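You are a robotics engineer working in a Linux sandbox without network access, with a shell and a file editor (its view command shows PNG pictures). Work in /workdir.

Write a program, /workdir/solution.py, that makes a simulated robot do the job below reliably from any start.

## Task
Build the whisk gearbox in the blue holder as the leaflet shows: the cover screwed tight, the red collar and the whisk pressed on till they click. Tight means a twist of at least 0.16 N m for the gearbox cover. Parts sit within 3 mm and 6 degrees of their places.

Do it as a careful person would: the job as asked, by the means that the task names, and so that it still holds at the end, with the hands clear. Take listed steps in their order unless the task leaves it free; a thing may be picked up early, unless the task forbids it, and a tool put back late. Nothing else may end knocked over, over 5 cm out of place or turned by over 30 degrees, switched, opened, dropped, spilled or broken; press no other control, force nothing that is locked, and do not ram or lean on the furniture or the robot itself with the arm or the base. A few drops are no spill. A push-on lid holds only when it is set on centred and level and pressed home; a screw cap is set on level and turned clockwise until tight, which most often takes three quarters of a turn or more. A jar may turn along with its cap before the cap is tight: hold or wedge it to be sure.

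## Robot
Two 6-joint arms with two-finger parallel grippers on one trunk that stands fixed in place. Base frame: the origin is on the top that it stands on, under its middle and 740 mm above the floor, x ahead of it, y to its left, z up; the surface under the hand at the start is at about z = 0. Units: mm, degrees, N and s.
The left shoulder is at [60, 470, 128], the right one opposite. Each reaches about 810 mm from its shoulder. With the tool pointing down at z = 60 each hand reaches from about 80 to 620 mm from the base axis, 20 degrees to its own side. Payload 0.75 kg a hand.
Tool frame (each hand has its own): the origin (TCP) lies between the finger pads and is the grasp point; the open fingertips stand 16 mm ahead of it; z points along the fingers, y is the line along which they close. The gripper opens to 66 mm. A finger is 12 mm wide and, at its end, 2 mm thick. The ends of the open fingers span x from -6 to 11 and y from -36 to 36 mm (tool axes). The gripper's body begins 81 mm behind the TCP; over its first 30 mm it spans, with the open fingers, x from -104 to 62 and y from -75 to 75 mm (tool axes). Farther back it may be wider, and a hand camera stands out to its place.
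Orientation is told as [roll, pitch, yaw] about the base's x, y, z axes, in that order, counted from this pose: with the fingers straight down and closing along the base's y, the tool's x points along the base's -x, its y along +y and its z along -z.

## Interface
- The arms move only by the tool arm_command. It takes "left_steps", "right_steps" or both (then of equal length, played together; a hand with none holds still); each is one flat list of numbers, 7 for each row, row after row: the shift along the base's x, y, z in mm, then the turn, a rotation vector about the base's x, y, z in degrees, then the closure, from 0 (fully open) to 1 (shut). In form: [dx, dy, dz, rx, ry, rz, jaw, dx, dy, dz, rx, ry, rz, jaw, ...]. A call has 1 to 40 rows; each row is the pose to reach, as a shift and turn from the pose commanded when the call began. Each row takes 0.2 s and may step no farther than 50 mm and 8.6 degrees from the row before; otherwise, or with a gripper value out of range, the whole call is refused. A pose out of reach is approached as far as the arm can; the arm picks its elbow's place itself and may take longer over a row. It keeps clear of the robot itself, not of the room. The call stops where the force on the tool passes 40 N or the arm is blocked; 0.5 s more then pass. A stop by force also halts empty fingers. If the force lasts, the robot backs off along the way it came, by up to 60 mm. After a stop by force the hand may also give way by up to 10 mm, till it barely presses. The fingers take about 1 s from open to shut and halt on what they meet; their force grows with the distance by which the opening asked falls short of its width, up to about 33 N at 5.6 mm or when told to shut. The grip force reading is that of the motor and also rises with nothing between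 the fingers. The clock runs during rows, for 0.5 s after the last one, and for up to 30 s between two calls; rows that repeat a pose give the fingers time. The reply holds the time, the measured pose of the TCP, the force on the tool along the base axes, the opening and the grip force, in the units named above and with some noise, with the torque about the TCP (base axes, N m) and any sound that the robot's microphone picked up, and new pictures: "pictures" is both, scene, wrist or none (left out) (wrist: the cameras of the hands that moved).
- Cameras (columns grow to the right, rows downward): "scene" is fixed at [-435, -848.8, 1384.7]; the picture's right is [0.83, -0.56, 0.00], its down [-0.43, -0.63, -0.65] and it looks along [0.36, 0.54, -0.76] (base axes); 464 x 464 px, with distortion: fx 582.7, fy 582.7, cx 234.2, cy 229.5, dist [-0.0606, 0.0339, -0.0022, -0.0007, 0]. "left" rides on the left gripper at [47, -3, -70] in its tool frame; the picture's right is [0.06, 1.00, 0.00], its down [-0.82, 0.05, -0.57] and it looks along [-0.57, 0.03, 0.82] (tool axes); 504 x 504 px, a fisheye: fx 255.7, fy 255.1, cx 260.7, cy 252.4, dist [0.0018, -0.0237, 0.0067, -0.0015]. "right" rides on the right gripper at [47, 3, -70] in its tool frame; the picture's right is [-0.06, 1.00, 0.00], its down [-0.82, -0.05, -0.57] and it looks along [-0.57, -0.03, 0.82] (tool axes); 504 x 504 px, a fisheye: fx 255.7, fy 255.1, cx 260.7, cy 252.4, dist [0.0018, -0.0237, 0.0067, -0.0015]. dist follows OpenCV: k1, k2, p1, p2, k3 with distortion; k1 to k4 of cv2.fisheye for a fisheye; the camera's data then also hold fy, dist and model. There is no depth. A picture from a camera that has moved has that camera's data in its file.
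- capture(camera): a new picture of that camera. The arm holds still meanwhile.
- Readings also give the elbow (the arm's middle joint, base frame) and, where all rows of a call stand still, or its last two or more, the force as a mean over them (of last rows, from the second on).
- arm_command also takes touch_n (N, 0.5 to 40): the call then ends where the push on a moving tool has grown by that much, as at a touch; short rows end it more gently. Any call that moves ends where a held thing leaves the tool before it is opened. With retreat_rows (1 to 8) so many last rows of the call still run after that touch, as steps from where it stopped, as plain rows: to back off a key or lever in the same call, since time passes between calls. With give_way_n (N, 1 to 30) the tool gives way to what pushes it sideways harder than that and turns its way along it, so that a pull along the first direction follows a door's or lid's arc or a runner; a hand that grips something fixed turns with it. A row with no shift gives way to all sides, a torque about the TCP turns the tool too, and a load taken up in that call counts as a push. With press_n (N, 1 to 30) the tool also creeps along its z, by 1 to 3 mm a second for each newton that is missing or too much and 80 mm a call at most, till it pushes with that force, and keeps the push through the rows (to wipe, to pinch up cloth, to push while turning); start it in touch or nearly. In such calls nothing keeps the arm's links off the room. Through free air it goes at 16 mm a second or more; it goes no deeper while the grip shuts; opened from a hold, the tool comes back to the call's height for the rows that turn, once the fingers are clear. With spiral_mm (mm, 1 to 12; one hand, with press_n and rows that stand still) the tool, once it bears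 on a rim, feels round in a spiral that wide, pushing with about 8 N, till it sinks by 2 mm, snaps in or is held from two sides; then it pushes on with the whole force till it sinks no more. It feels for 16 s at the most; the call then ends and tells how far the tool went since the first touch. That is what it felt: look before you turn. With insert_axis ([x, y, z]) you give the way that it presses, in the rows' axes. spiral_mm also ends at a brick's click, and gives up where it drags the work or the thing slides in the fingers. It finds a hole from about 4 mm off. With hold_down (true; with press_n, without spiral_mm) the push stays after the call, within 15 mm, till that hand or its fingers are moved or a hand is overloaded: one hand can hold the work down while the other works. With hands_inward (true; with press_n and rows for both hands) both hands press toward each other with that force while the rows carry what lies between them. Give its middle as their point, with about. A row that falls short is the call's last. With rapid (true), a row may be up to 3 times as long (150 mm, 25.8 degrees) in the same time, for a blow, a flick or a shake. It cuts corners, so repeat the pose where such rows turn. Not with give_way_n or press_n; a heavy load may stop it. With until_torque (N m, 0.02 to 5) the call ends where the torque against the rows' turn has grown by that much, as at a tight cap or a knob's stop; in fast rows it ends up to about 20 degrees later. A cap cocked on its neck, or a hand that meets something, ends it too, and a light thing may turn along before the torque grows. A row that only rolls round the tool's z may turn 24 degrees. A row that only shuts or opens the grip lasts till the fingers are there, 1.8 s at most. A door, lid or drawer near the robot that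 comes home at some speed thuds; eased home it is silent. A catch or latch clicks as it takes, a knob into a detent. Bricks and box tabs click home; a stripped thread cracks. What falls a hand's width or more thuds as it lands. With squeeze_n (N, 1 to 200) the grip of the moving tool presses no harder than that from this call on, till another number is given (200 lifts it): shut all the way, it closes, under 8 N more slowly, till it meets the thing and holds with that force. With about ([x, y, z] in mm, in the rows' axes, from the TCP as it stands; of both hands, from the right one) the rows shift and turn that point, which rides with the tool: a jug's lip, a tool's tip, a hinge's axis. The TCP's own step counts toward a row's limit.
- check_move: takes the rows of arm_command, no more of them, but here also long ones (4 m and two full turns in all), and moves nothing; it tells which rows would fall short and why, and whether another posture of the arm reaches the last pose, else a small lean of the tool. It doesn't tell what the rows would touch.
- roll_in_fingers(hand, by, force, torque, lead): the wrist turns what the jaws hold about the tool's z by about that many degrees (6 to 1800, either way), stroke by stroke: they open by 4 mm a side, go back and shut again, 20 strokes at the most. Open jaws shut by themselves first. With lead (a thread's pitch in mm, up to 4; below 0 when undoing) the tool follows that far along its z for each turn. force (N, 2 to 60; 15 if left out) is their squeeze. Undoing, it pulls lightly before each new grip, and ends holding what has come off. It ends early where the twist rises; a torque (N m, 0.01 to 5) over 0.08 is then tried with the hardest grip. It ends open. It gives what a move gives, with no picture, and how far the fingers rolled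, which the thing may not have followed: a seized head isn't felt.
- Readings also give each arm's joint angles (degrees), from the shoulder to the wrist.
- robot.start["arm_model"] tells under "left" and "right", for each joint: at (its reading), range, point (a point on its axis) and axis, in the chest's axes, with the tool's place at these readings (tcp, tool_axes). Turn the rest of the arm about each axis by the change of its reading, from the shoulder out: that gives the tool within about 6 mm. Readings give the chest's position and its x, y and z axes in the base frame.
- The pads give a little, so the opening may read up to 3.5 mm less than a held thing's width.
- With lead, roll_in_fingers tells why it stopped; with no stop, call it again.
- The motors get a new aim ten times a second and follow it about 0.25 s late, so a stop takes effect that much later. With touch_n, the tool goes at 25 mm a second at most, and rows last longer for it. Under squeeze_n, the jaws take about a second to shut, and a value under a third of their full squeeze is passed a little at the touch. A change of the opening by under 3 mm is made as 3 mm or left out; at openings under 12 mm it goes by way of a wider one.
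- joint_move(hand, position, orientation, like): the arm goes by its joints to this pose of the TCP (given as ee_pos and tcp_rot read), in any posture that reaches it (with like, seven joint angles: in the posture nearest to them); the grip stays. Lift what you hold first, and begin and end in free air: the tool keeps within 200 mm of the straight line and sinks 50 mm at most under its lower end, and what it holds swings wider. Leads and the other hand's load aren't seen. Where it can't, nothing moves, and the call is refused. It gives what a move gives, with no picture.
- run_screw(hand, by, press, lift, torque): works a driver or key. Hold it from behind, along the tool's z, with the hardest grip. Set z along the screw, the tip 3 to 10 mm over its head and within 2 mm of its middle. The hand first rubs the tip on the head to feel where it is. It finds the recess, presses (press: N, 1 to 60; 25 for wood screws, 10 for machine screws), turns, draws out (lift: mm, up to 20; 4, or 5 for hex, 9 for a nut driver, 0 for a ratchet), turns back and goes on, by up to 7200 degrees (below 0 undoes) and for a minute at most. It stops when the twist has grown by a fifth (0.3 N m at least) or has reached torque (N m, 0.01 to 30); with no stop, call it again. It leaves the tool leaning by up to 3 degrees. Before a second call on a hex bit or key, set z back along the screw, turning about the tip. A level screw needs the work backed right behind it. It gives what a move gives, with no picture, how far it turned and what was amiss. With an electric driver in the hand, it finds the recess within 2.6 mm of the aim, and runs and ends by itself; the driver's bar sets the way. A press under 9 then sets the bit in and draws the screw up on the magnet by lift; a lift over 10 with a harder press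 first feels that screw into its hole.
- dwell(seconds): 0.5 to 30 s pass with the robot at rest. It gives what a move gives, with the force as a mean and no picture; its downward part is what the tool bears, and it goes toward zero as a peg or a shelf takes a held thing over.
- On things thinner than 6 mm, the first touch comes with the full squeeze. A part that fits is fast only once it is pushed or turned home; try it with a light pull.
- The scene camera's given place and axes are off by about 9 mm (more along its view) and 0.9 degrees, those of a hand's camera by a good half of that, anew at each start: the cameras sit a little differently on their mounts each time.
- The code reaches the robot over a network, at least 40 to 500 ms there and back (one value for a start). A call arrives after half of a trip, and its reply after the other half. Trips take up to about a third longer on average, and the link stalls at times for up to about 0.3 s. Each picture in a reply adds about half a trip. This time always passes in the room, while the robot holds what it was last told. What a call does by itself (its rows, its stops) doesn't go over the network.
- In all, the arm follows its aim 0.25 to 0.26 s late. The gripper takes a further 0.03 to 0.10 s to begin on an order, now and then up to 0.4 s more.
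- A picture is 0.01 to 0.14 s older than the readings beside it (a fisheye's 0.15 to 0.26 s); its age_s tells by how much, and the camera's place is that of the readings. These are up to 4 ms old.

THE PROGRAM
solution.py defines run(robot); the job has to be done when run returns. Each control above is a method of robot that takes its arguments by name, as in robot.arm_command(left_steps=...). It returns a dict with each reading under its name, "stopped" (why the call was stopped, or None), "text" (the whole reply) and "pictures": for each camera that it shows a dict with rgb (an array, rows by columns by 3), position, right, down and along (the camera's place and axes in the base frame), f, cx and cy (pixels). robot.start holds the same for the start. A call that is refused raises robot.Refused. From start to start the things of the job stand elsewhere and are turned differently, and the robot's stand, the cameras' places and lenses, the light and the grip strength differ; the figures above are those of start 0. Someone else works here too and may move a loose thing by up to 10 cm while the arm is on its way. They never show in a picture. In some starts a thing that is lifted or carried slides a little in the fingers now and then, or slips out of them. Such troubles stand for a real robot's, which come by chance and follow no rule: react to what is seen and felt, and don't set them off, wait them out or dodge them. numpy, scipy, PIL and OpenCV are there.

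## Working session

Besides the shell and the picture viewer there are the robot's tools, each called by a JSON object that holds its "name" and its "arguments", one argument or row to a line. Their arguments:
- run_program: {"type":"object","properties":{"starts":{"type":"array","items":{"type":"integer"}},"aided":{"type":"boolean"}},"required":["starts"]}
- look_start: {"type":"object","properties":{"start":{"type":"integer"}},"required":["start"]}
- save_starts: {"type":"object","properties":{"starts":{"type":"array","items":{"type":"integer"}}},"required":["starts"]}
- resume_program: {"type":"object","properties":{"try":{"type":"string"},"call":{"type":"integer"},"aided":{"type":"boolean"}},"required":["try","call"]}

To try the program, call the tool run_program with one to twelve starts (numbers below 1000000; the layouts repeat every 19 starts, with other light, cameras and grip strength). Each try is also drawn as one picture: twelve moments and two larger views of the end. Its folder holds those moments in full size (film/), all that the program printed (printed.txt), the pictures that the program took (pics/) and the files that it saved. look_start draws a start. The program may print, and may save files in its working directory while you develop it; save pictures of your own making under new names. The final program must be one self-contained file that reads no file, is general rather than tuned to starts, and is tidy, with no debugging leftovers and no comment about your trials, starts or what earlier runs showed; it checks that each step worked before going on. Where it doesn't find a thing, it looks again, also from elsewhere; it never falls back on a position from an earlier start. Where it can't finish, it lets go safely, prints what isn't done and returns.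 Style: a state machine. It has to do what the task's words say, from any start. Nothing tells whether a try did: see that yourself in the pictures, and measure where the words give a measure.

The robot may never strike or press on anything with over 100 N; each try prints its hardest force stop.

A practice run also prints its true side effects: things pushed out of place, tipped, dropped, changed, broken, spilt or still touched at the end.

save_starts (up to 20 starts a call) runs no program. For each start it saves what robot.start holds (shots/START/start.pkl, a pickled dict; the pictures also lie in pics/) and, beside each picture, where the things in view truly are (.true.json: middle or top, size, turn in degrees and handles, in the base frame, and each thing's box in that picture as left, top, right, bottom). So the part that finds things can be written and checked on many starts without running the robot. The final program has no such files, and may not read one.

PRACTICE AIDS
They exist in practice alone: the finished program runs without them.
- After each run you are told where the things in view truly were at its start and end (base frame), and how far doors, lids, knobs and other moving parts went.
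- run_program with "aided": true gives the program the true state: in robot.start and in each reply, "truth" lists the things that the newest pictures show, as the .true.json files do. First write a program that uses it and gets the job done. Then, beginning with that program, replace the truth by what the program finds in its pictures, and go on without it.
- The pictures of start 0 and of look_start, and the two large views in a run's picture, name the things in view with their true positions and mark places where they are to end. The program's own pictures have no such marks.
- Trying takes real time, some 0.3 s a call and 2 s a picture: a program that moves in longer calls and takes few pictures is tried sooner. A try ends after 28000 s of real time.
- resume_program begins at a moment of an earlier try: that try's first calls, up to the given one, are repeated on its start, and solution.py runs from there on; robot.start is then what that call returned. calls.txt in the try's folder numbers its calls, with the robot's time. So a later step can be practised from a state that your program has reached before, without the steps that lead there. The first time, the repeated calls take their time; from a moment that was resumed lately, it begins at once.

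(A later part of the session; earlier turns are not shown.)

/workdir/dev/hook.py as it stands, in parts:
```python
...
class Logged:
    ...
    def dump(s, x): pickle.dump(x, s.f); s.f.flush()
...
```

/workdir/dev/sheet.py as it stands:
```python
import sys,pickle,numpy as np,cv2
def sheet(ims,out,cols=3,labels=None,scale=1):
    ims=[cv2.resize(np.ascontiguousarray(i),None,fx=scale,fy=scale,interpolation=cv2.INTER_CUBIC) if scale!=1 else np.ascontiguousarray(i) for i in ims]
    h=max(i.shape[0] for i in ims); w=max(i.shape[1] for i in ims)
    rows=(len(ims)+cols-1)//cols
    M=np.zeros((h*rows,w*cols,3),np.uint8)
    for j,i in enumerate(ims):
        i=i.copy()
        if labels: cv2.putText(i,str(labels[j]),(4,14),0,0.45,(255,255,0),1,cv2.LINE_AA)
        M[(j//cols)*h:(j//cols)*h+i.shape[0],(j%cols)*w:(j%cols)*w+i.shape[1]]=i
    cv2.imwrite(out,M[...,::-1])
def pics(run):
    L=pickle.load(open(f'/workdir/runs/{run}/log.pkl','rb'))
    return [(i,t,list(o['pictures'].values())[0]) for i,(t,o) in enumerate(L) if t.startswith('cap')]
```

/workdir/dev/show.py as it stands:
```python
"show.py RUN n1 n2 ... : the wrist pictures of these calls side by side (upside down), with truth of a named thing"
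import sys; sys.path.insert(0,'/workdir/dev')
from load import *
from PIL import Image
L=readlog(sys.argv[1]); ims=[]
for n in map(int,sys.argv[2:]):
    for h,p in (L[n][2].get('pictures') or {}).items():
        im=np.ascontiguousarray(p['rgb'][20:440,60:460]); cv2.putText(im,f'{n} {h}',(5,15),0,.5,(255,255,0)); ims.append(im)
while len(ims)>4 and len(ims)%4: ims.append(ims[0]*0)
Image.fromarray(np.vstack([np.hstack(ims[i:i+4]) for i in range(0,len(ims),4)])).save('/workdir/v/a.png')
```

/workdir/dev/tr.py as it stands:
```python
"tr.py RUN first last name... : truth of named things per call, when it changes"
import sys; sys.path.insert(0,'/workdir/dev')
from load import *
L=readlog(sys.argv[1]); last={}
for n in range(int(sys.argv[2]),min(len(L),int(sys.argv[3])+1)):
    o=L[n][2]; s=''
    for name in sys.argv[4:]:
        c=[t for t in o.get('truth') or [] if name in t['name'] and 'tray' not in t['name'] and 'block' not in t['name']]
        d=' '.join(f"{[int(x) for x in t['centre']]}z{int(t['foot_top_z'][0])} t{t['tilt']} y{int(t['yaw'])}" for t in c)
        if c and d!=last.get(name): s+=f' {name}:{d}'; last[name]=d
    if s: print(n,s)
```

```bash
cd /workdir; cat dev/load.py; python - <<'E'
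import pickle
# truncate the huge log of start 10 to its first 900 calls
f=open('runs/032_start10/log.pkl','rb'); g=open('/tmp/log10.pkl','wb')
for i in range(900): pickle.dump(pickle.load(f),g)
g.close()
E
mv /tmp/log10.pkl runs/032_start10/log.pkl; cd runs/032_start10; for f in state_*.pkl; do n=${f#state_}; n=${n%.pkl}; [ $n -gt 900 ] && rm $f; done; rm -rf pics; cd ../..; python dev/show.py 032_start10 24 29 30 35 41 45 81 82; ls /tmp/states | wc -l
```

```text
import glob,sys,pickle,os,json
sys.path.insert(0,'/workdir/dev')
for _f in sorted(glob.glob('/workdir/src/*.py')): exec(compile(open(_f).read(),_f,'exec'),globals())
from sheet import sheet
np.set_printoptions(precision=2,suppress=True,linewidth=200)
def u8(a): return np.clip(a,0,255).astype(np.uint8)
def draw(v,P,col=(255,255,0),sc=1,im=None,r=12):
    im=cv2.resize(u8(v.rgb),None,fx=sc,fy=sc,interpolation=cv2.INTER_CUBIC) if im is None else im
    if len(P):
        for u in v.project(np.asarray(P,float)): cv2.circle(im,tuple(int(k) for k in np.round(((u+.5)*sc-.5)*16)),r,col,-1,cv2.LINE_AA,4)
    return im
def rect(v,c,u,w,half,res,step=5,gamma=1):
    "rectified picture of the plane through c with axes u (right), w (up)"
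    g=np.arange(-half,half,res); B,A=np.meshgrid(-g,g,indexing='ij')
    uv=v.project(np.array(c,float)+A[...,None]*u+B[...,None]*w).astype(np.float32)
    im=cv2.remap(u8(v.rgb),uv[...,0],uv[...,1],cv2.INTER_CUBIC); im=(255*(im/255.)**gamma).astype(np.uint8)
    if step:
        for x in np.arange(-(half//step)*step,half-res,step):
            k=int(round((x+half)/res)); col=(0,255,255) if x else (255,0,0); im[k,::6]=col; im[::6,k]=col
    return im
def readlog(run):
    f=open(f'/workdir/runs/{run}/log.pkl','rb'); L=[]
    while True:
        try: L.append(pickle.load(f))
        except EOFError: return L
def told(s,h): return Pose(s[h+'_ee_pos'],tool_axes(*s[h+'_tcp_rot'][::-1]))
def joints_of(C,s,h): 
    q=np.array(s[h+'_joint angles'])[Chain.JOINTS]; e=C.solve(told(s,h),q); return q if e is None else e
def torques(C,s,h,q):
    p,P,A=C.links(q); return np.cross(A,(p.p-P)/1000)@np.array(s[h+'_force'])+A@np.array(s[h+'_wrist_torque'])
6069
```

View /workdir/v/a.png

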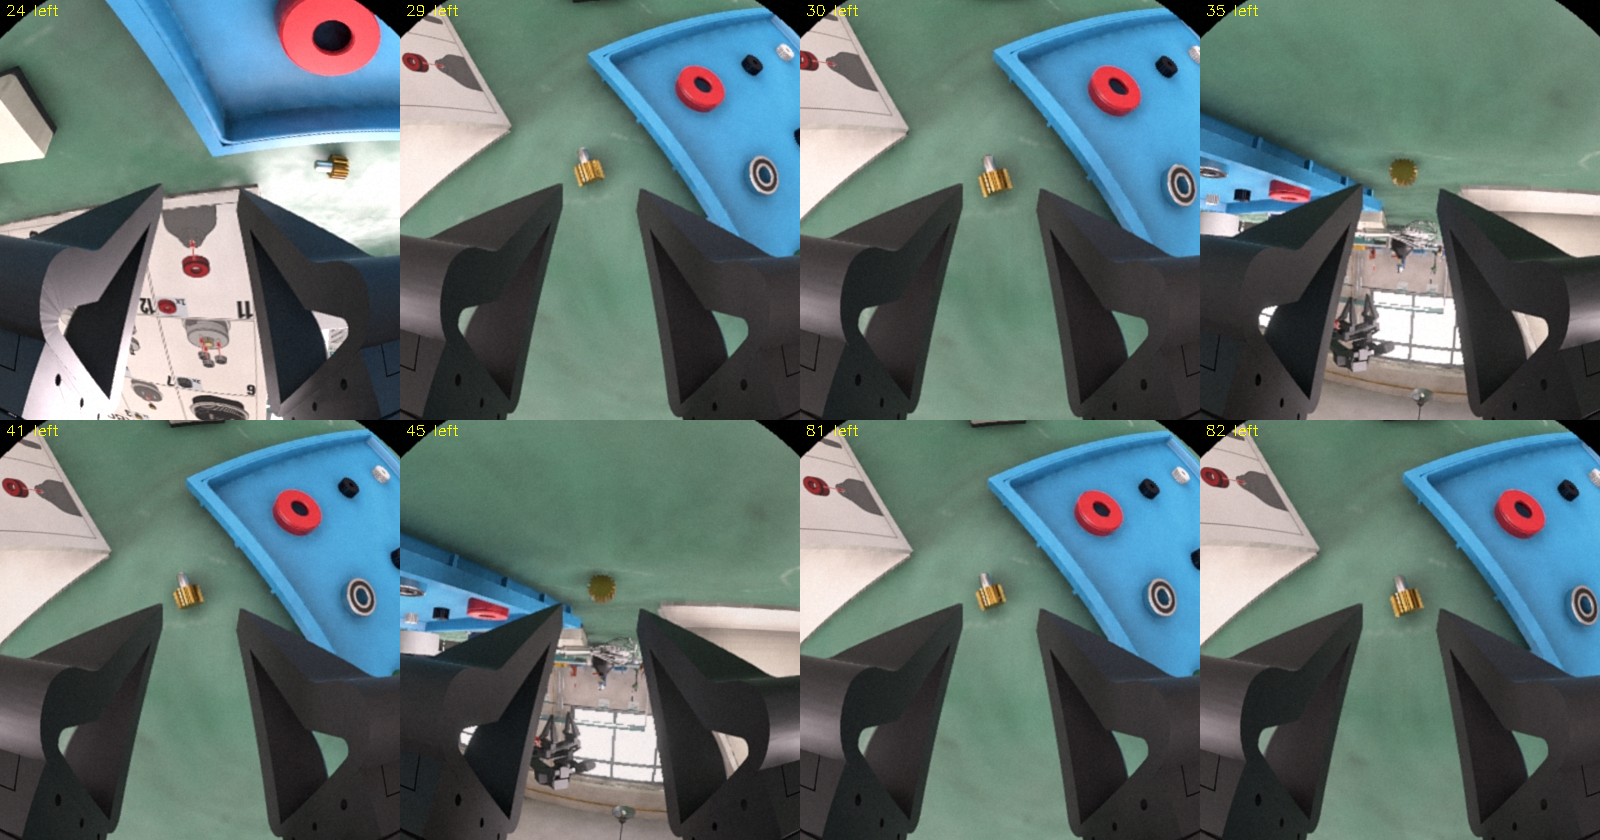

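```bash
cd /workdir; sed -n 3,32p runs/032_start15/out.txt | cut -c1-200; echo; sed -n 3,16p runs/032_start12/out.txt | cut -c1-230; python dev/tr.py 032_start12 24 40 pinion; sed -n '/^3[0-5] /p' runs/032_start12/moves.txt | cut -c1-200; python dev/show.py 032_start12 26 28 29 30 31 32 33 35
```

```text
  22 t  84.8 approach   brass pinion r op 30.0 F[0.6 2.2 3.7] lean24 at[139.8 -38.6   0.1] TRUE[143, -38, 9] z0 tilt0 yaw72 presence0.91 
  23 t  86.8 close_in   brass pinion r op 30.0 F[1.8 1.5 2.9] lean24 at[140.3 -38.4   0.1] TRUE[143, -38, 9] z0 tilt0 yaw72 presence0.83 
  25 t  90.3 grasp      brass pinion r op 10.0 F[2.1 2.1 5. ] lean24 held[ 9.  -0.1 26.4] TRUE[143, -39, 9] z0 tilt2 yaw75  
25 TROUBLE in carry no arm can get there
  26 t  91.7 back_off   brass pinion r op 10.0 F[2.2 2.2 5.4] TRUE[143, -39, 9] z0 tilt2 yaw75  
  32 t 108.0 put_down   brass pinion r op 25.9 F[ 6.2  9.3 -2.1] lean24 at[390.   0.   0.] TRUE[394, -2, 9] z0 tilt0 yaw-45  
  36 t 119.6 approach   brass pinion l op 30.0 F[-7.3  6.7  1.9] lean37 at[388.3  -2.2   0. ] TRUE[394, -2, 9] z0 tilt0 yaw-45 presence0.68 
  37 t 121.7 close_in   brass pinion l op 30.0 F[-6.8  6.3  2.1] lean38 at[388.2  -3.    0. ] TRUE[394, -2, 9] z0 tilt0 yaw-45 presence0.65 
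42 TROUBLE in grasp the fingers shut to 0 mm on the brass pinion
  44 t 131.5 back_off   brass pinion l op  0.0 F[ 8.1 -6.5 -4.4] TRUE[394, -2, 9] z0 tilt0 yaw-45  
  44 t 131.5 approach   brass pinion l op  0.0 F[ 8.1 -6.5 -4.4] lean38 at[388.2  -3.    0. ] TRUE[394, -2, 9] z0 tilt0 yaw-45  
  46 t 138.9 search     [('yellow ', [221, -240, 4]), ('gearbox', [302, -351, 4]), ('black p', [196, 144, 4]), ('black p', [173, 274, 4]), ('black p', [185, 210, 4]), ('nose co', [257, 156, 4]), ('spi
  48 t 152.6 approach   brass pinion l op 30.0 F[ 2.6 -1.8  3.2] lean38 at[388.4  -3.    0.1] TRUE[394, -2, 9] z0 tilt0 yaw-45 presence0.67 
  49 t 154.7 close_in   brass pinion l op 30.0 F[-7.3  7.7  1.7] lean38 at[388.1  -3.6   0.1] TRUE[394, -2, 9] z0 tilt0 yaw-45 presence0.68 
51 TROUBLE in grasp the fingers shut to 0 mm on the brass pinion
  53 t 161.6 back_off   brass pinion l op  0.0 F[ 9.5 -8.4 -3.7] TRUE[394, -2, 9] z0 tilt0 yaw-45  
  53 t 161.6 approach   brass pinion l op  0.0 F[ 9.5 -8.4 -3.7] lean38 at[388.1  -3.6   0.1] TRUE[394, -2, 9] z0 tilt0 yaw-45  
  55 t 168.2 search     [('yellow ', [221, -240, 4]), ('gearbox', [302, -351, 4]), ('black p', [196, 144, 4]), ('black p', [173, 274, 4]), ('black p', [185, 210, 4]), ('nose co', [257, 156, 4]), ('spi
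  59 t 186.3 approach   brass pinion r op 30.0 F[-0.3 -1.3  2.8] lean37 at[391.4  -2.1   0.1] TRUE[394, -2, 9] z0 tilt0 yaw-45 presence0.81 
  60 t 188.6 close_in   brass pinion r op 30.0 F[-4.7 -9.9  1.7] lean37 at[391.9  -2.1   0.1] TRUE[394, -2, 9] z0 tilt0 yaw-45 presence0.76 
  64 t 194.1 grasp      brass pinion r op 10.0 F[ 1.2  2.3 -0.2] lean38 held[-4.5 -0.1 25.3] TRUE[394, -4, 9] z0 tilt1 yaw-44  
  67 t 204.9 carry      brass pinion r op 10.0 F[1.2 2.2 3.6] lean39 miss[ 0.7 -1.1 17.6] held[-4.5 -0.1 25.3] tilt0.8 TRUE[200, -43, 59] z50 tilt1 yaw135  
  70 t 209.5 aim        brass pinion r op 10.0 F[ 6.3  9.1 -1.5] miss[ 0.3 -0.1  4.4] held[-4.6  0.  24.4] tilt0.1 TRUE[199, -41, 47] z38 tilt1 yaw136  
  71 t 211.6 land       brass pinion r op 10.0 F[2.5 2.6 3.4] miss[ 0.5  0.1 -5.7] held[-4.6  0.  24.4] tilt0.1 TRUE[199, -40, 37] z28 tilt1 yaw135  
  74 t 217.4 release    brass pinion r op 16.9 F[ -7.1 -10.2  -0.8] TRUE[199, -40, 36] z27 tilt0 yaw135 bras[ 0.3 -0.1  0. ]fit0.06 showing0.83 
  78 t 226.4 approach   white planet l op 31.0 F[ 0.4 -0.3  4. ] lean24 at[170.6  21.7   6. ] TRUE[139, 137, 9] z4 tilt0 yaw-80 presence0.38 
  79 t 228.4 close_in   white planet l op 31.0 F[ 0.5 -0.9  3.9] lean24 at[167.4  24.4   6. ] TRUE[139, 137, 9] z4 tilt0 yaw-80 presence0.42 
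81 TROUBLE in grasp the fingers shut to 0 mm on the white planet gear
  83 t 234.9 back_off   white planet l op  0.0 F[  2.5 -10.2  -3.4] TRUE[139, 137, 9] z4 tilt0 yaw-80  
  87 t 244.3 approach   white planet r op 31.0 F[0.6 2.7 3.6] lean12 at[230.4  13.6   6. ] TRUE[139, 137, 9] z4 tilt0 yaw-80 presence0.27 

  24 t  90.5 approach   brass pinion l op 30.0 F[-12.1   3.3  -0.3] lean38 at[419.1 266.3   0. ] TRUE[425, 264, 9] z0 tilt0 yaw-111 presence0.81 
  25 t  92.5 close_in   brass pinion l op 30.0 F[ 4.5 -1.5  1.8] lean38 at[419.2 266.4   0. ] TRUE[425, 264, 9] z0 tilt0 yaw-111 presence0.75 
  27 t  96.0 grasp      brass pinion l op  9.9 F[ 8.1 -2.6  0.2] lean38 held[-5.2 -0.1 24.7] TRUE[425, 264, 9] z0 tilt0 yaw-112  
  29 t 101.2 carry      brass pinion l op  9.9 F[ 2.3 -2.2  3.1] lean38 miss[ 0.4 -0.6 17.6] held[-5.2 -0.1 24.7] tilt0.4 TRUE[248, 62, 67] z58 tilt1 yaw-126  
  31 t 104.2 aim        brass pinion l op  9.9 F[-7.3  8.5  0.1] miss[0.3 0.7 2.7] held[-4.2  0.1 25.4] tilt0.2 TRUE[252, 61, 56] z47 tilt1 yaw-125  
  32 t 106.0 land       brass pinion l op  9.9 F[-4.   6.2  1.2] miss[-1.1  2.1 -6.6] held[-4.2  0.1 25.4] tilt0.3 TRUE[251, 62, 47] z38 tilt0 yaw-126  
35 TROUBLE in release the brass pinion is not in its place bras[-2.7  2.9 -0. ]fit0.15 showing0.10
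  36 t 112.4 back_off   brass pinion l op 16.8 F[-7.9  9.7 -0.1] TRUE[240, 58, 42] z34 tilt90 yaw-72  
  36 t 112.4 approach   brass pinion l op 16.8 F[-7.9  9.7 -0.1] lean38 at[419.2 266.4   0. ] TRUE[240, 58, 42] z34 tilt90 yaw-72  
  50 t 153.1 search     [('yellow ', [239, -149, 4]), ('white p', [201, 306, 4]), ('white p', [191, 370, 4]), ('gearbox', [317, -263, 4]), ('white p', [214, 245, 4]), ('black p', [274, 254, 4]), ('black p', [262, 315, 4]), ('nose 
     cpu 20
  52 t 163.2 approach   brass pinion l op 30.0 F[-0.4  1.8  2.7] lean38 at[ 252.3 -124.9    4. ] TRUE[240, 58, 42] z34 tilt90 yaw-72 presence0.34 
  53 t 165.3 close_in   brass pinion l op 30.0 F[-4.7 10.3  2.3] lean38 at[ 251.3 -126.7    4. ] TRUE[240, 58, 42] z34 tilt90 yaw-72 presence0.32 
55 TROUBLE in grasp the fingers shut to 0 mm on the brass pinion
24  pinion:[425, 264, 9]z0 t0 y-111
27  pinion:[425, 264, 9]z0 t0 y-112
29  pinion:[248, 62, 67]z58 t1 y-126
30  pinion:[252, 61, 57]z48 t1 y-125
31  pinion:[252, 61, 56]z47 t1 y-125
32  pinion:[251, 62, 47]z38 t0 y-126
34  pinion:[240, 58, 42]z34 t90 y-73
35  pinion:[240, 58, 42]z34 t90 y-72
30 l 3 goal [258.8  65.6  64.8] err [ 0.9  0.7 -1.9  0.1 -0.2  0. ] F [ 1.6 -3.6  3. ] op 9.9 q [52.4 39.7 70.2 27.  93.4 44.6]  
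31 l 1 goal [259.7  65.1  61.8] err [ 0.3  0.6 -0.5  0.2 -0.   0. ] F [-7.3  8.5  0.1] op 9.9 q [52.4 40.  70.  27.1 93.5 44.7]  
32 l 4 goal [259.7  65.1  54.1] err [-0.9  1.7 -2.   0.2  0.2 -0.1] F [-4.   6.2  1.2] op 9.9 q [52.4 40.6 70.9 27.1 92.5 44. ] {'contact': True} 
33 l 1 goal [259.2  66.9  52. ] err [-0.1 -0.  -0.1  0.  -0.   0. ] F [0.  0.7 1.3] op 9.9 q [52.4 40.6 70.9 27.1 92.5 44. ]  
35 l 7 goal [277.6  66.7  75.6] err [ 1.   0.1  1.1 -0.  -0.  -0.1] F [-7.8  9.9 -0.4] op 16.8 q [50.7 41.3 64.7 26.9 98.  45.2]  
```

View /workdir/v/a.png

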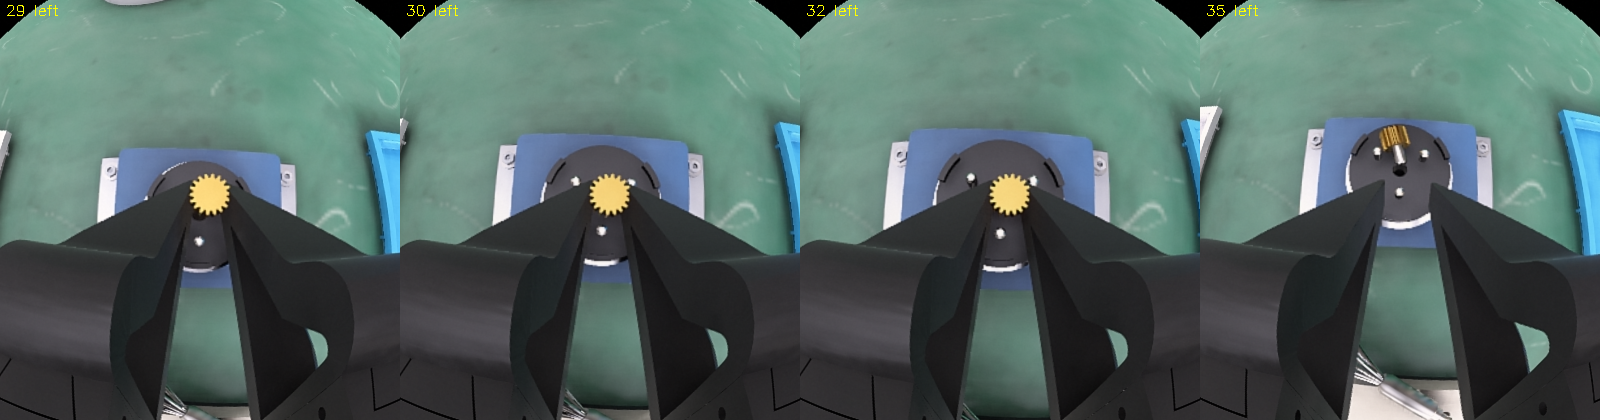

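```bash
cd /workdir; cat src/30_calibration.py; cat dev/col.py
```

```text
# ---------------------------------------------------------------- fixtures and calibration

class Fixture:
    """A thing that stays in its place and whose edges show where a camera is.

    looks: how it looks from above, as boxes (kind of colour, half x, half y), each painted over the last.
    """

    def __init__(self, belief, half, top, colour, looks):
        self.belief, self.half, self.top, self.looks = belief, np.array(half), top, looks
        self.rim = Edges.rectangle(*half, top, colour, 20, 7)
        self.slot = belief.allot([100.0, 100.0, 100.0])
        self.known = False

    @property
    def pose(self):
        x, y, yaw = self.belief.mean[self.slot]
        return Pose([x, y, 0], turn(yaw * Z))

    def put(self, pose):
        self.belief.reset(self.slot, [*pose.p[:2], heading(pose.R[:, 0])], [40.0, 40.0, 10.0])
        self.known = True

    def covers(self, points, margin=0.0):
        return self.known & (np.abs(self.pose.inverse()(points)[..., :2]) < self.half + margin).all(-1)


class Box(Fixture):
    """A tray, or the block for the whisk; floor is the height at which things lie on it."""

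    def __init__(self, belief, half, top, floor, colour, looks):
        super().__init__(belief, half, top, colour, looks)
        self.floor, self.colour = floor, colour

    def coarse(self, view):
        """The view in which to seek the edges from afar: only what stands out from the bench shows."""
        return view.showing(-60 * greenness(view.smooth)[..., None] * self.colour / (self.colour @ self.colour))

    def edges(self, eye):
        rim = self.rim.placed(self.pose)
        return rim[(rim.wall_seen(eye) < 0) & (length(rim.points - eye) < 460)]

    def obstacles(self):
        if self.floor == self.top:
            return [Obstacle(self.pose, self.top, self.half)]
        return [Obstacle(self.pose + self.pose.R[:, axis] * side * (self.half[axis] - 3), self.top,
                         np.where(np.arange(2) == axis, 4, self.half)) for axis in (0, 1) for side in (1, -1)]


class Holder(Fixture):
    """The blue block on its plate, with the gear base; built holds the radius and top of what stands on that."""

    PLATE, PLATE_TOP = np.array([37.5, 61.45]), 6.0
    DRUM_RADIUS, DRUM_TOP = 25.65, 36.0
    PINS = 12.6 * towards([0, 120, 240])
    SCREWS = np.array([[x, y, 6.0] for x in (-27, 27) for y in (-54, 54)])

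    def __init__(self, belief):
        looks = [('bare', 66, 52), (None, 50, 70), ('blue', 33, 41), (None, 32, 32), ('dark', 15, 15)]
        super().__init__(belief, (38.1, 45.95), 20.0, BLUE, looks)
        self.floor = self.top
        plate = Edges.rectangle(*self.PLATE, self.PLATE_TOP, RED + BRIGHT, 16, 3)
        self.plate = plate[np.abs(plate.points[:, 1]) > self.half[1] + 3]
        drum = Edges.circle(self.DRUM_RADIUS, self.DRUM_TOP, -BLUE - BRIGHT)
        self.drum = drum[np.abs(wrap(heading(drum.points), 120)) > 22]
        self.built = []

    def obstacles(self):
        return [Obstacle(self.pose, self.top, self.half), Obstacle(self.pose, self.PLATE_TOP, self.PLATE),
                Obstacle(self.pose, 27, radius=30), Obstacle(self.pose, self.DRUM_TOP, radius=self.DRUM_RADIUS),
                *(Obstacle(Pose(self.pose(pin)), 46, radius=2) for pin in self.PINS)]

    def coarse(self, view):
        """The view in which to seek the edges from afar: light and shade are taken out."""
        return view.showing(100 * tint(view.smooth))

    def edges(self, eye):
        eye = self.pose.inverse()(eye)
        plate = self.plate[self.plate.wall_seen(eye) < 0.15]
        past_block = plate.points + (eye - plate.points) * (self.top - self.PLATE_TOP) / (eye[2] - self.PLATE_TOP)
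        plate = plate[np.abs(past_block[:, 1]) > self.half[1] + 2]
        edges = Edges.join(self.rim[self.rim.wall_seen(eye) < 0.01], plate)
        edges = edges[~behind_cylinder(edges.points, eye, np.zeros(3), 30.5, 27.0)]
        edges = edges[~behind_cylinder(edges.points, eye, np.zeros(3), self.DRUM_RADIUS + 1.5, self.DRUM_TOP + 3)]
        edges = Edges.join(edges, self.drum[self.drum.wall_seen(eye) < -0.15])
        for radius, top in self.built:
            edges = edges[~behind_cylinder(edges.points, eye, np.zeros(3), radius + 1.5, top)]
        return edges.placed(self.pose)


class Belief:
    """A Gaussian estimate of the arms' errors, the cameras' mounts and the fixtures' places."""

    def __init__(self):
        self.mean, self.spread = np.zeros(0), np.zeros((0, 0))

    def allot(self, deviations):
        slot = slice(len(self.mean), len(self.mean) + len(deviations))
        self.mean = np.pad(self.mean, (0, len(deviations)))
        self.spread = np.pad(self.spread, (0, len(deviations)))
        self.reset(slot, 0.0, deviations)
        return slot

    def reset(self, slot, mean, deviations):
        self.fade(slot, 0.0, deviations)
        self.mean[slot] = mean

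    def saved(self):
        return self.mean.copy(), self.spread.copy()

    def restore(self, saved):
        self.mean, self.spread = saved[0].copy(), saved[1].copy()

    def loosen(self, slot, deviations):
        self.spread[slot, slot] += np.diag(np.square(deviations))

    def fade(self, slot, kept, deviations):
        """Lets these values drift back towards zero, keeping a share of what was known."""
        self.mean[slot] *= kept
        self.spread[slot, :] *= kept
        self.spread[:, slot] *= kept
        self.spread[slot, slot] += np.diag(np.square(deviations)) * (1 - kept ** 2)

    def update(self, measure, reaches):
        """Takes in one picture; measure(reach) gives slopes, distances and weights at the present mean."""
        start, knowledge = self.mean.copy(), np.linalg.inv(self.spread)
        for reach in reaches:
            slope, distance, weight = measure(reach)
            total = knowledge + slope.T @ (slope * weight[:, None])
            self.mean += np.linalg.solve(total, slope.T @ (weight * distance) - knowledge @ (self.mean - start))
        self.spread = np.linalg.inv(total)


class Eye:
    """An arm's hand camera, and what its pictures have told about that arm's errors."""

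    WANDER = np.array([0.08, 0.2, 0.2, 0.25, 0.25, 0.2])

    def __init__(self, belief, chain, picture, tool):
        self.belief, self.chain = belief, chain
        self.offset = belief.allot([2.5] * 6)
        self.wander = belief.allot(self.WANDER)
        self.mount = belief.allot([6.0] * 3 + [0.5] * 3)
        axes = np.array([picture['right'], picture['down'], picture['along']]).T
        self.told_mount = tool.inverse() @ Pose(picture['position'], turn(turn_vector(axes)))
        self.gains = white_balance(picture['rgb'])
        self.last_joints = np.zeros(6)

    def memory(self, joints):
        """The share of the error seen in the last picture that still holds at these joint angles."""
        return np.exp(-length(joints - self.last_joints) / 60)

    def bias(self, joints):
        """True joint angles less read ones."""
        return self.belief.mean[self.offset] + self.memory(joints) * self.belief.mean[self.wander]

    def in_tool(self):
        return self.told_mount.moved(self.belief.mean[self.mount])

    def fit_fingers(self, picture, opening):
        """Finds the camera's place on the hand from the outline of the empty fingers."""
        view, outline = View(picture, self.in_tool(), self.gains), []
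        for side in (1, -1):
            corners = ((FINGER_OUTLINE + opening / 2 * Y) * [1, side, 1])
            for start, end, count in zip(corners, corners[1:], (14, 5, 20)):
                ends = (start, end)[::side]
                outline.append(Edges.line(*ends, -BRIGHT, count, 0.1 * length(end - start)))
        outline = Edges.join(*outline)

        def measure(reach):
            view.pose = self.in_tool()
            distance, slope, found = view.match(outline, reach, 15)
            slopes = np.zeros((len(outline), len(self.belief.mean)))
            slopes[:, self.mount] = -np.hstack([slope, np.cross(outline.points - view.pose.p, slope) * RAD])
            return slopes, distance, edge_weights(distance, found, reach)

        self.belief.update(measure, (25, 20, 15, 10, 6, 4, 3, 2, 2))

    def place(self, view):
        """Gives the view the pose that is now believed."""
        view.tool = self.chain.forward(view.joints + self.bias(view.joints))
        view.pose = view.tool @ self.in_tool()

    def view(self, picture, joints, opening):
        view = View(picture, self.in_tool(), self.gains)
        finger = np.vstack([FINGER_OUTLINE, FINGER_ROOT]) + opening / 2 * Y
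        finger = np.linspace(finger, np.roll(finger, 1, 0), 5).reshape(-1, 3)
        for side in (1, -1):
            view.cover(finger * [1, side, 1])
        view.eye, view.joints, view.matched = self, joints, {}
        self.place(view)
        return view

    def learn(self, view, fixtures, hints, load):
        """Fits the fixtures in a view, leaving out those that do not fit.

        hints: roughly the pixels of some fixtures' rims; load: points in the tool frame that hide them.
        """
        self.belief.fade(self.wander, 0.95 * self.memory(view.joints), self.WANDER)
        self.last_joints = view.joints
        fixtures, before, free = list(fixtures), self.belief.saved(), view.clear.copy()
        if load is not None:
            view.cover(view.tool(load))
        coarse = {fixture: fixture.coarse(view) for fixture in fixtures}

        def measure(reach):
            tool, points, axes = self.chain.links(view.joints + self.bias(view.joints))
            view.pose = tool @ self.in_tool()
            by_joint = np.vstack([np.cross(axes, view.pose.p - points).T * RAD, axes.T])
            rows, view.matched = [(np.zeros((0, len(self.belief.mean))), np.zeros(0), np.zeros(0))], {}
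            for fixture in fixtures:
                edges = view.visible(fixture.edges(view.pose.p))
                if reach > 15 and fixture in hints:
                    edges = fixture.rim.placed(fixture.pose)
                    pixels, across, slope = view.crossing(edges)
                    distance, found = dot(hints[fixture] - pixels, across), np.ones(len(edges), bool)
                elif reach <= 15 and len(edges) >= 12:
                    coarse[fixture].pose = view.pose
                    distance, slope, found = (coarse[fixture] if reach > 3 else view).match(edges, reach)
                else:
                    continue
                by_camera = -np.hstack([slope, np.cross(edges.points - view.pose.p, slope) * RAD])
                slopes = np.zeros((len(edges), len(self.belief.mean)))
                slopes[:, self.offset] = slopes[:, self.wander] = by_camera @ by_joint
                slopes[:, self.mount] = by_camera @ np.kron(np.eye(2), tool.R)
                slopes[:, fixture.slot] = np.c_[slope[:, :2], np.cross(edges.points - fixture.pose.p, slope)[:, 2] * RAD]
                rows.append((slopes, distance, edge_weights(distance, found, reach)))
                view.matched[fixture] = (found & (np.abs(distance) < 1)).mean(), len(edges)
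            return tuple(np.concatenate(column) for column in zip(*rows))

        while True:
            self.belief.update(measure, (40, 30, 20, 15, 10, 6, 4, 3, 2, 2)[0 if hints else 4:])
            worst = min(view.matched, key=view.matched.get, default=None)
            if worst is None or view.matched[worst][0] > 0.6:
                break
            fixtures.remove(worst)
            self.belief.restore(before)
        view.clear = free
        self.place(view)
import sys; sys.path.insert(0,'/workdir/dev')
from load import *
from PIL import Image
class Rec:
    def __init__(s,run,d):
        s.__dict__.update(d); s.run=run; s.part=None if s.part is None else PARTS[s.part]
        for k in('pose','tool','holder','held','thing'): setattr(s,k,d[k] and Pose(*d[k]))
    def view(s):
        v=View(s.pic,s.pose,s.gains); v.clear=s.clear.copy(); v.tool=s.tool; return v
    def true(s,name,near=None):
        c=[t for t in s.truth or [] if t['name']==name]
        return min(c,key=lambda t:length(np.array(t['centre'][:2])-(s.tool.p if near is None else near)[:2])) if c else None
def recs(pat='*'):
    for f in sorted(glob.glob(f'/tmp/col/{pat}.pkl')):
        for d in pickle.load(open(f,'rb')): yield Rec(os.path.basename(f)[:-4],d)
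def zoom(v,p,half=60,sc=4,pts=(),text=''):
    im=draw(v,pts,sc=sc,r=12); c=np.clip(v.project(np.asarray(p,float)).astype(int),half,504-half)
    im=np.ascontiguousarray(im[(c[1]-half)*sc:(c[1]+half)*sc,(c[0]-half)*sc:(c[0]+half)*sc][::-1,::-1]); cv2.putText(im,text,(4,14),0,.45,(255,0,255)); return im
def grid(ims,cols,path='/workdir/v/a.png'):
    ims=list(ims)
    while len(ims)%cols: ims.append(ims[0]*0)
    Image.fromarray(np.vstack([np.hstack(ims[i:i+cols]) for i in range(0,len(ims),cols)])).save(path)
```

```bash
cd /workdir; cat src/20_camera.py
```

```text
# ---------------------------------------------------------------- pictures and edges

BRIGHT = np.array([1.0, 1.0, 1.0]) / 3
RED = np.array([1.0, -0.5, -0.5])
GREEN = np.array([-0.5, 1.0, -0.5])
BLUE = np.array([-0.5, -0.5, 1.0])
ANY = np.zeros(3)
BENCH = np.array([112.5, 150.0, 131.5])

# Corners of a finger's outline in the tool frame, y counted from half the opening.
FINGER_OUTLINE = np.array([[14.79, 15.85, -15], [9.21, 0.16, 16], [-1.02, -0.04, 15.23], [-21.27, 5.72, -40]])
FINGER_ROOT = np.array([[-29, 7, -62], [-29, 70, -62], [30, 70, -55], [21, 33, -45]])


class Edges:
    """Points on edges, each with its tangent and the colour by which its left side stands out."""

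    def __init__(self, points, tangents, colour):
        self.points, self.tangents = points, tangents
        self.colour = np.broadcast_to(colour, points.shape)

    @staticmethod
    def circle(radius, z, colour, count=48, centre=(0.0, 0.0)):
        angles = (np.arange(count) + 0.5) * 360 / count
        return Edges(radius * towards(angles) + [centre[0], centre[1], z], towards(angles + 90), colour)

    @staticmethod
    def line(start, end, colour, count, trim=0.0):
        start, end = np.array(start, float), np.array(end, float)
        along = unit(end - start)
        steps = np.linspace(trim, length(end - start) - trim, count)
        return Edges(start + steps[:, None] * along, np.tile(along, (count, 1)), colour)

    @staticmethod
    def rectangle(half_x, half_y, z, colour, count, trim):
        corners = np.array([[1, -1, 1], [1, 1, 1], [-1, 1, 1], [-1, -1, 1]]) * [half_x, half_y, z]
        return Edges.join(*(Edges.line(corners[k - 1], corners[k], colour, count, trim) for k in range(4)))

    @staticmethod
    def join(*many):
        return Edges(*(np.vstack([getattr(e, name) for e in many]) for name in ('points', 'tangents', 'colour')))

    def __getitem__(self, chosen):
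        return Edges(self.points[chosen], self.tangents[chosen], self.colour[chosen])

    def __len__(self):
        return len(self.points)

    def placed(self, pose):
        return Edges(pose(self.points), self.tangents @ pose.R.T, self.colour)

    def wall_seen(self, eye):
        """The sine of the angle under which the wall below each edge point is seen; below 0 it is hidden."""
        return dot(np.cross(self.tangents, Z), unit(eye - self.points))


def behind_cylinder(points, eye, centre, radius, top):
    """Which points an upright cylinder hides from the eye."""
    way = eye - points
    flat, offset = way[:, :2], points[:, :2] - centre[:2]
    limit = np.clip((top - points[:, 2]) / np.maximum(way[:, 2], 1e-6), 0, 1)
    nearest = np.clip(-dot(offset, flat) / (dot(flat, flat) + 1e-9), 0, limit)
    return (length(offset + flat * nearest[:, None]) < radius) & (limit > 0)


def tint(rgb):
    """Colour without its brightness: each channel's logarithm less their mean."""
    logarithm = np.log(rgb.astype(np.float32) + 8)
    return logarithm - logarithm.mean(-1, keepdims=True)


def greenness(rgb):
    """1 on the bare bench, falling to 0 on anything that is not green."""
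    shade, bench = tint(rgb), tint(BENCH)
    return np.clip(((shade[..., 1:2] - shade[..., ::2]) / (bench[1] - bench[::2])).min(-1), 0, 1)


def white_balance(rgb):
    """The gains that give the bench in a picture its standard colour."""
    colours = cv2.blur(rgb, (5, 5)).reshape(-1, 3).astype(np.float32)
    bench = colours[(greenness(colours) > 0.2) & (colours[:, 1] > 70) & (colours[:, 1] > 1.1 * colours[:, 0])]
    return BENCH / np.median(bench, 0) if len(bench) > 5000 else np.ones(3)


class View:
    """One picture of a hand camera, with the camera's pose as far as it is known."""

    def __init__(self, picture, pose, gains):
        self.pose = pose
        self.rgb = (picture['rgb'] * gains).astype(np.float32)
        self.rgb *= white_balance(self.rgb)[1]
        self.smooth = cv2.GaussianBlur(self.rgb, (0, 0), 0.6)
        self.focal = np.array([picture['f'], picture['fy']])
        self.centre = np.array([picture['cx'], picture['cy']])
        self.lens = np.r_[picture['dist'][::-1], 1.0]
        rows, columns = np.mgrid[:self.rgb.shape[0], :self.rgb.shape[1]]
        inside = np.hypot(columns - self.centre[0], rows - self.centre[1]) < 1.07 * self.focal[0]
        inside &= rows < self.centre[1] + 0.72 * self.focal[1]
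        self.clear = cv2.erode(inside.astype(np.uint8), np.ones((5, 5)), borderValue=0)

    def project(self, points):
        local = (points - self.pose.p) @ self.pose.R
        radius = length(local[..., :2]) + 1e-9
        angle = np.minimum(np.arctan2(radius, local[..., 2]), 1.4)
        scale = angle * np.polyval(self.lens, angle ** 2) / radius
        return local[..., :2] * scale[..., None] * self.focal + self.centre

    def rays(self, pixels):
        offset = (np.asarray(pixels, float) - self.centre) / self.focal
        angle = radius = length(offset) + 1e-9
        for _ in range(8):
            angle = radius / np.polyval(self.lens, angle ** 2)
        local = np.concatenate([offset * (np.sin(angle) / radius)[..., None], np.cos(angle)[..., None]], -1)
        return local @ self.pose.R.T

    def showing(self, image):
        """This view with another image in place of its picture."""
        other = copy.copy(self)
        other.smooth = image.astype(np.float32)
        return other

    def blurred(self, blur):
        return self.showing(cv2.GaussianBlur(self.rgb, (0, 0), blur))

    def without(self, *hulls):
        """This view with what these hulls hide left out."""
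        other = copy.copy(self)
        other.clear = self.clear.copy()
        for hull in hulls:
            other.cover(hull, 2)
        return other

    def cover(self, points, margin=4):
        """Marks the hull of these points as blocking the view."""
        hull = cv2.convexHull(np.round(self.project(points)).astype(np.int32))
        cv2.fillConvexPoly(self.clear, hull, 0)
        cv2.polylines(self.clear, [hull], True, 0, 2 * margin)

    def is_clear(self, pixels):
        index = np.clip(np.round(pixels).astype(int), 0, np.array(self.clear.shape[::-1]) - 1)
        return self.clear[index[..., 1], index[..., 0]] > 0

    def colours(self, pixels):
        return cv2.remap(self.smooth, pixels.astype(np.float32), None, cv2.INTER_LINEAR, borderMode=cv2.BORDER_REPLICATE)

    def crossing(self, edges):
        """Each edge point's pixel, the way across its edge there, and how fast it goes that way as it moves."""
        pixels = self.project(edges.points)
        across = unit(self.project(edges.points + 0.05 * edges.tangents) - pixels)[:, ::-1] * [-1, 1]
        slope = np.stack([dot(self.project(edges.points + 0.05 * axis) - pixels, across) for axis in (X, Y, Z)], 1)
        return pixels, across, slope / 0.05

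    def match(self, edges, reach, least=8.0):
        """Seeks each edge point across its edge, up to reach pixels away.

        Gives the distance to what was found in pixels, the slope as from crossing, and which points were found.
        """
        pixels, across, slope = self.crossing(edges)
        along = across[:, ::-1] * [1, -1]
        steps = np.arange(-reach - 1.5, reach + 1.51, 0.5)
        track = pixels[:, None] + steps[:, None] * across[:, None]
        profile = sum(self.colours(track + side * along[:, None]) for side in (-1, 0, 1)) / 3
        change, steps = profile[:, :-4] - profile[:, 4:], steps[2:-2]
        strength = np.where(edges.colour.any(1)[:, None], dot(change, edges.colour[:, None]), length(change) / 1.7)
        peaks = (strength[:, 1:-1] >= strength[:, :-2]) & (strength[:, 1:-1] > strength[:, 2:])
        score = np.where(peaks, strength[:, 1:-1] * np.exp(-0.5 * (steps[1:-1] / reach) ** 2), 0)
        best = score.argmax(1) + 1
        before, peak, after = (strength[np.arange(len(best)), best + k] for k in (-1, 0, 1))
        distance = steps[best] + 0.25 * (before - after) / np.minimum(before - 2 * peak + after, -1e-6)
        found = (score.max(1) > 0) & (peak > least)
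        return np.where(found, distance, 0.0), slope, found

    def contrast(self, edges, offsets):
        """How well the edges show when shifted by each of the offsets, from -1 to 1."""
        along = 1.5 * self.crossing(edges)[1][:, ::-1] * [1, -1]
        across, pixels = along[:, ::-1] * [-1, 1], self.project(edges.points + offsets[:, None])
        change, drift = (self.colours(pixels - way) - self.colours(pixels + way) for way in (across, along))
        strength = np.where(edges.colour.any(1), dot(change, edges.colour), length(change) - 1.5 * length(drift))
        clear = self.is_clear(pixels)
        return (np.tanh(strength / 25) * clear).sum(1) / np.maximum(clear.sum(1), len(edges) / 2)

    def visible(self, edges):
        return edges[self.is_clear(self.project(edges.points))]


def edge_weights(distance, found, reach):
    """Weights of edge matches: wary while the search is wide, and deaf to outliers."""
    noise = max(0.5, reach / 4)
    return found / noise ** 2 / (1 + (distance / noise) ** 2)
```

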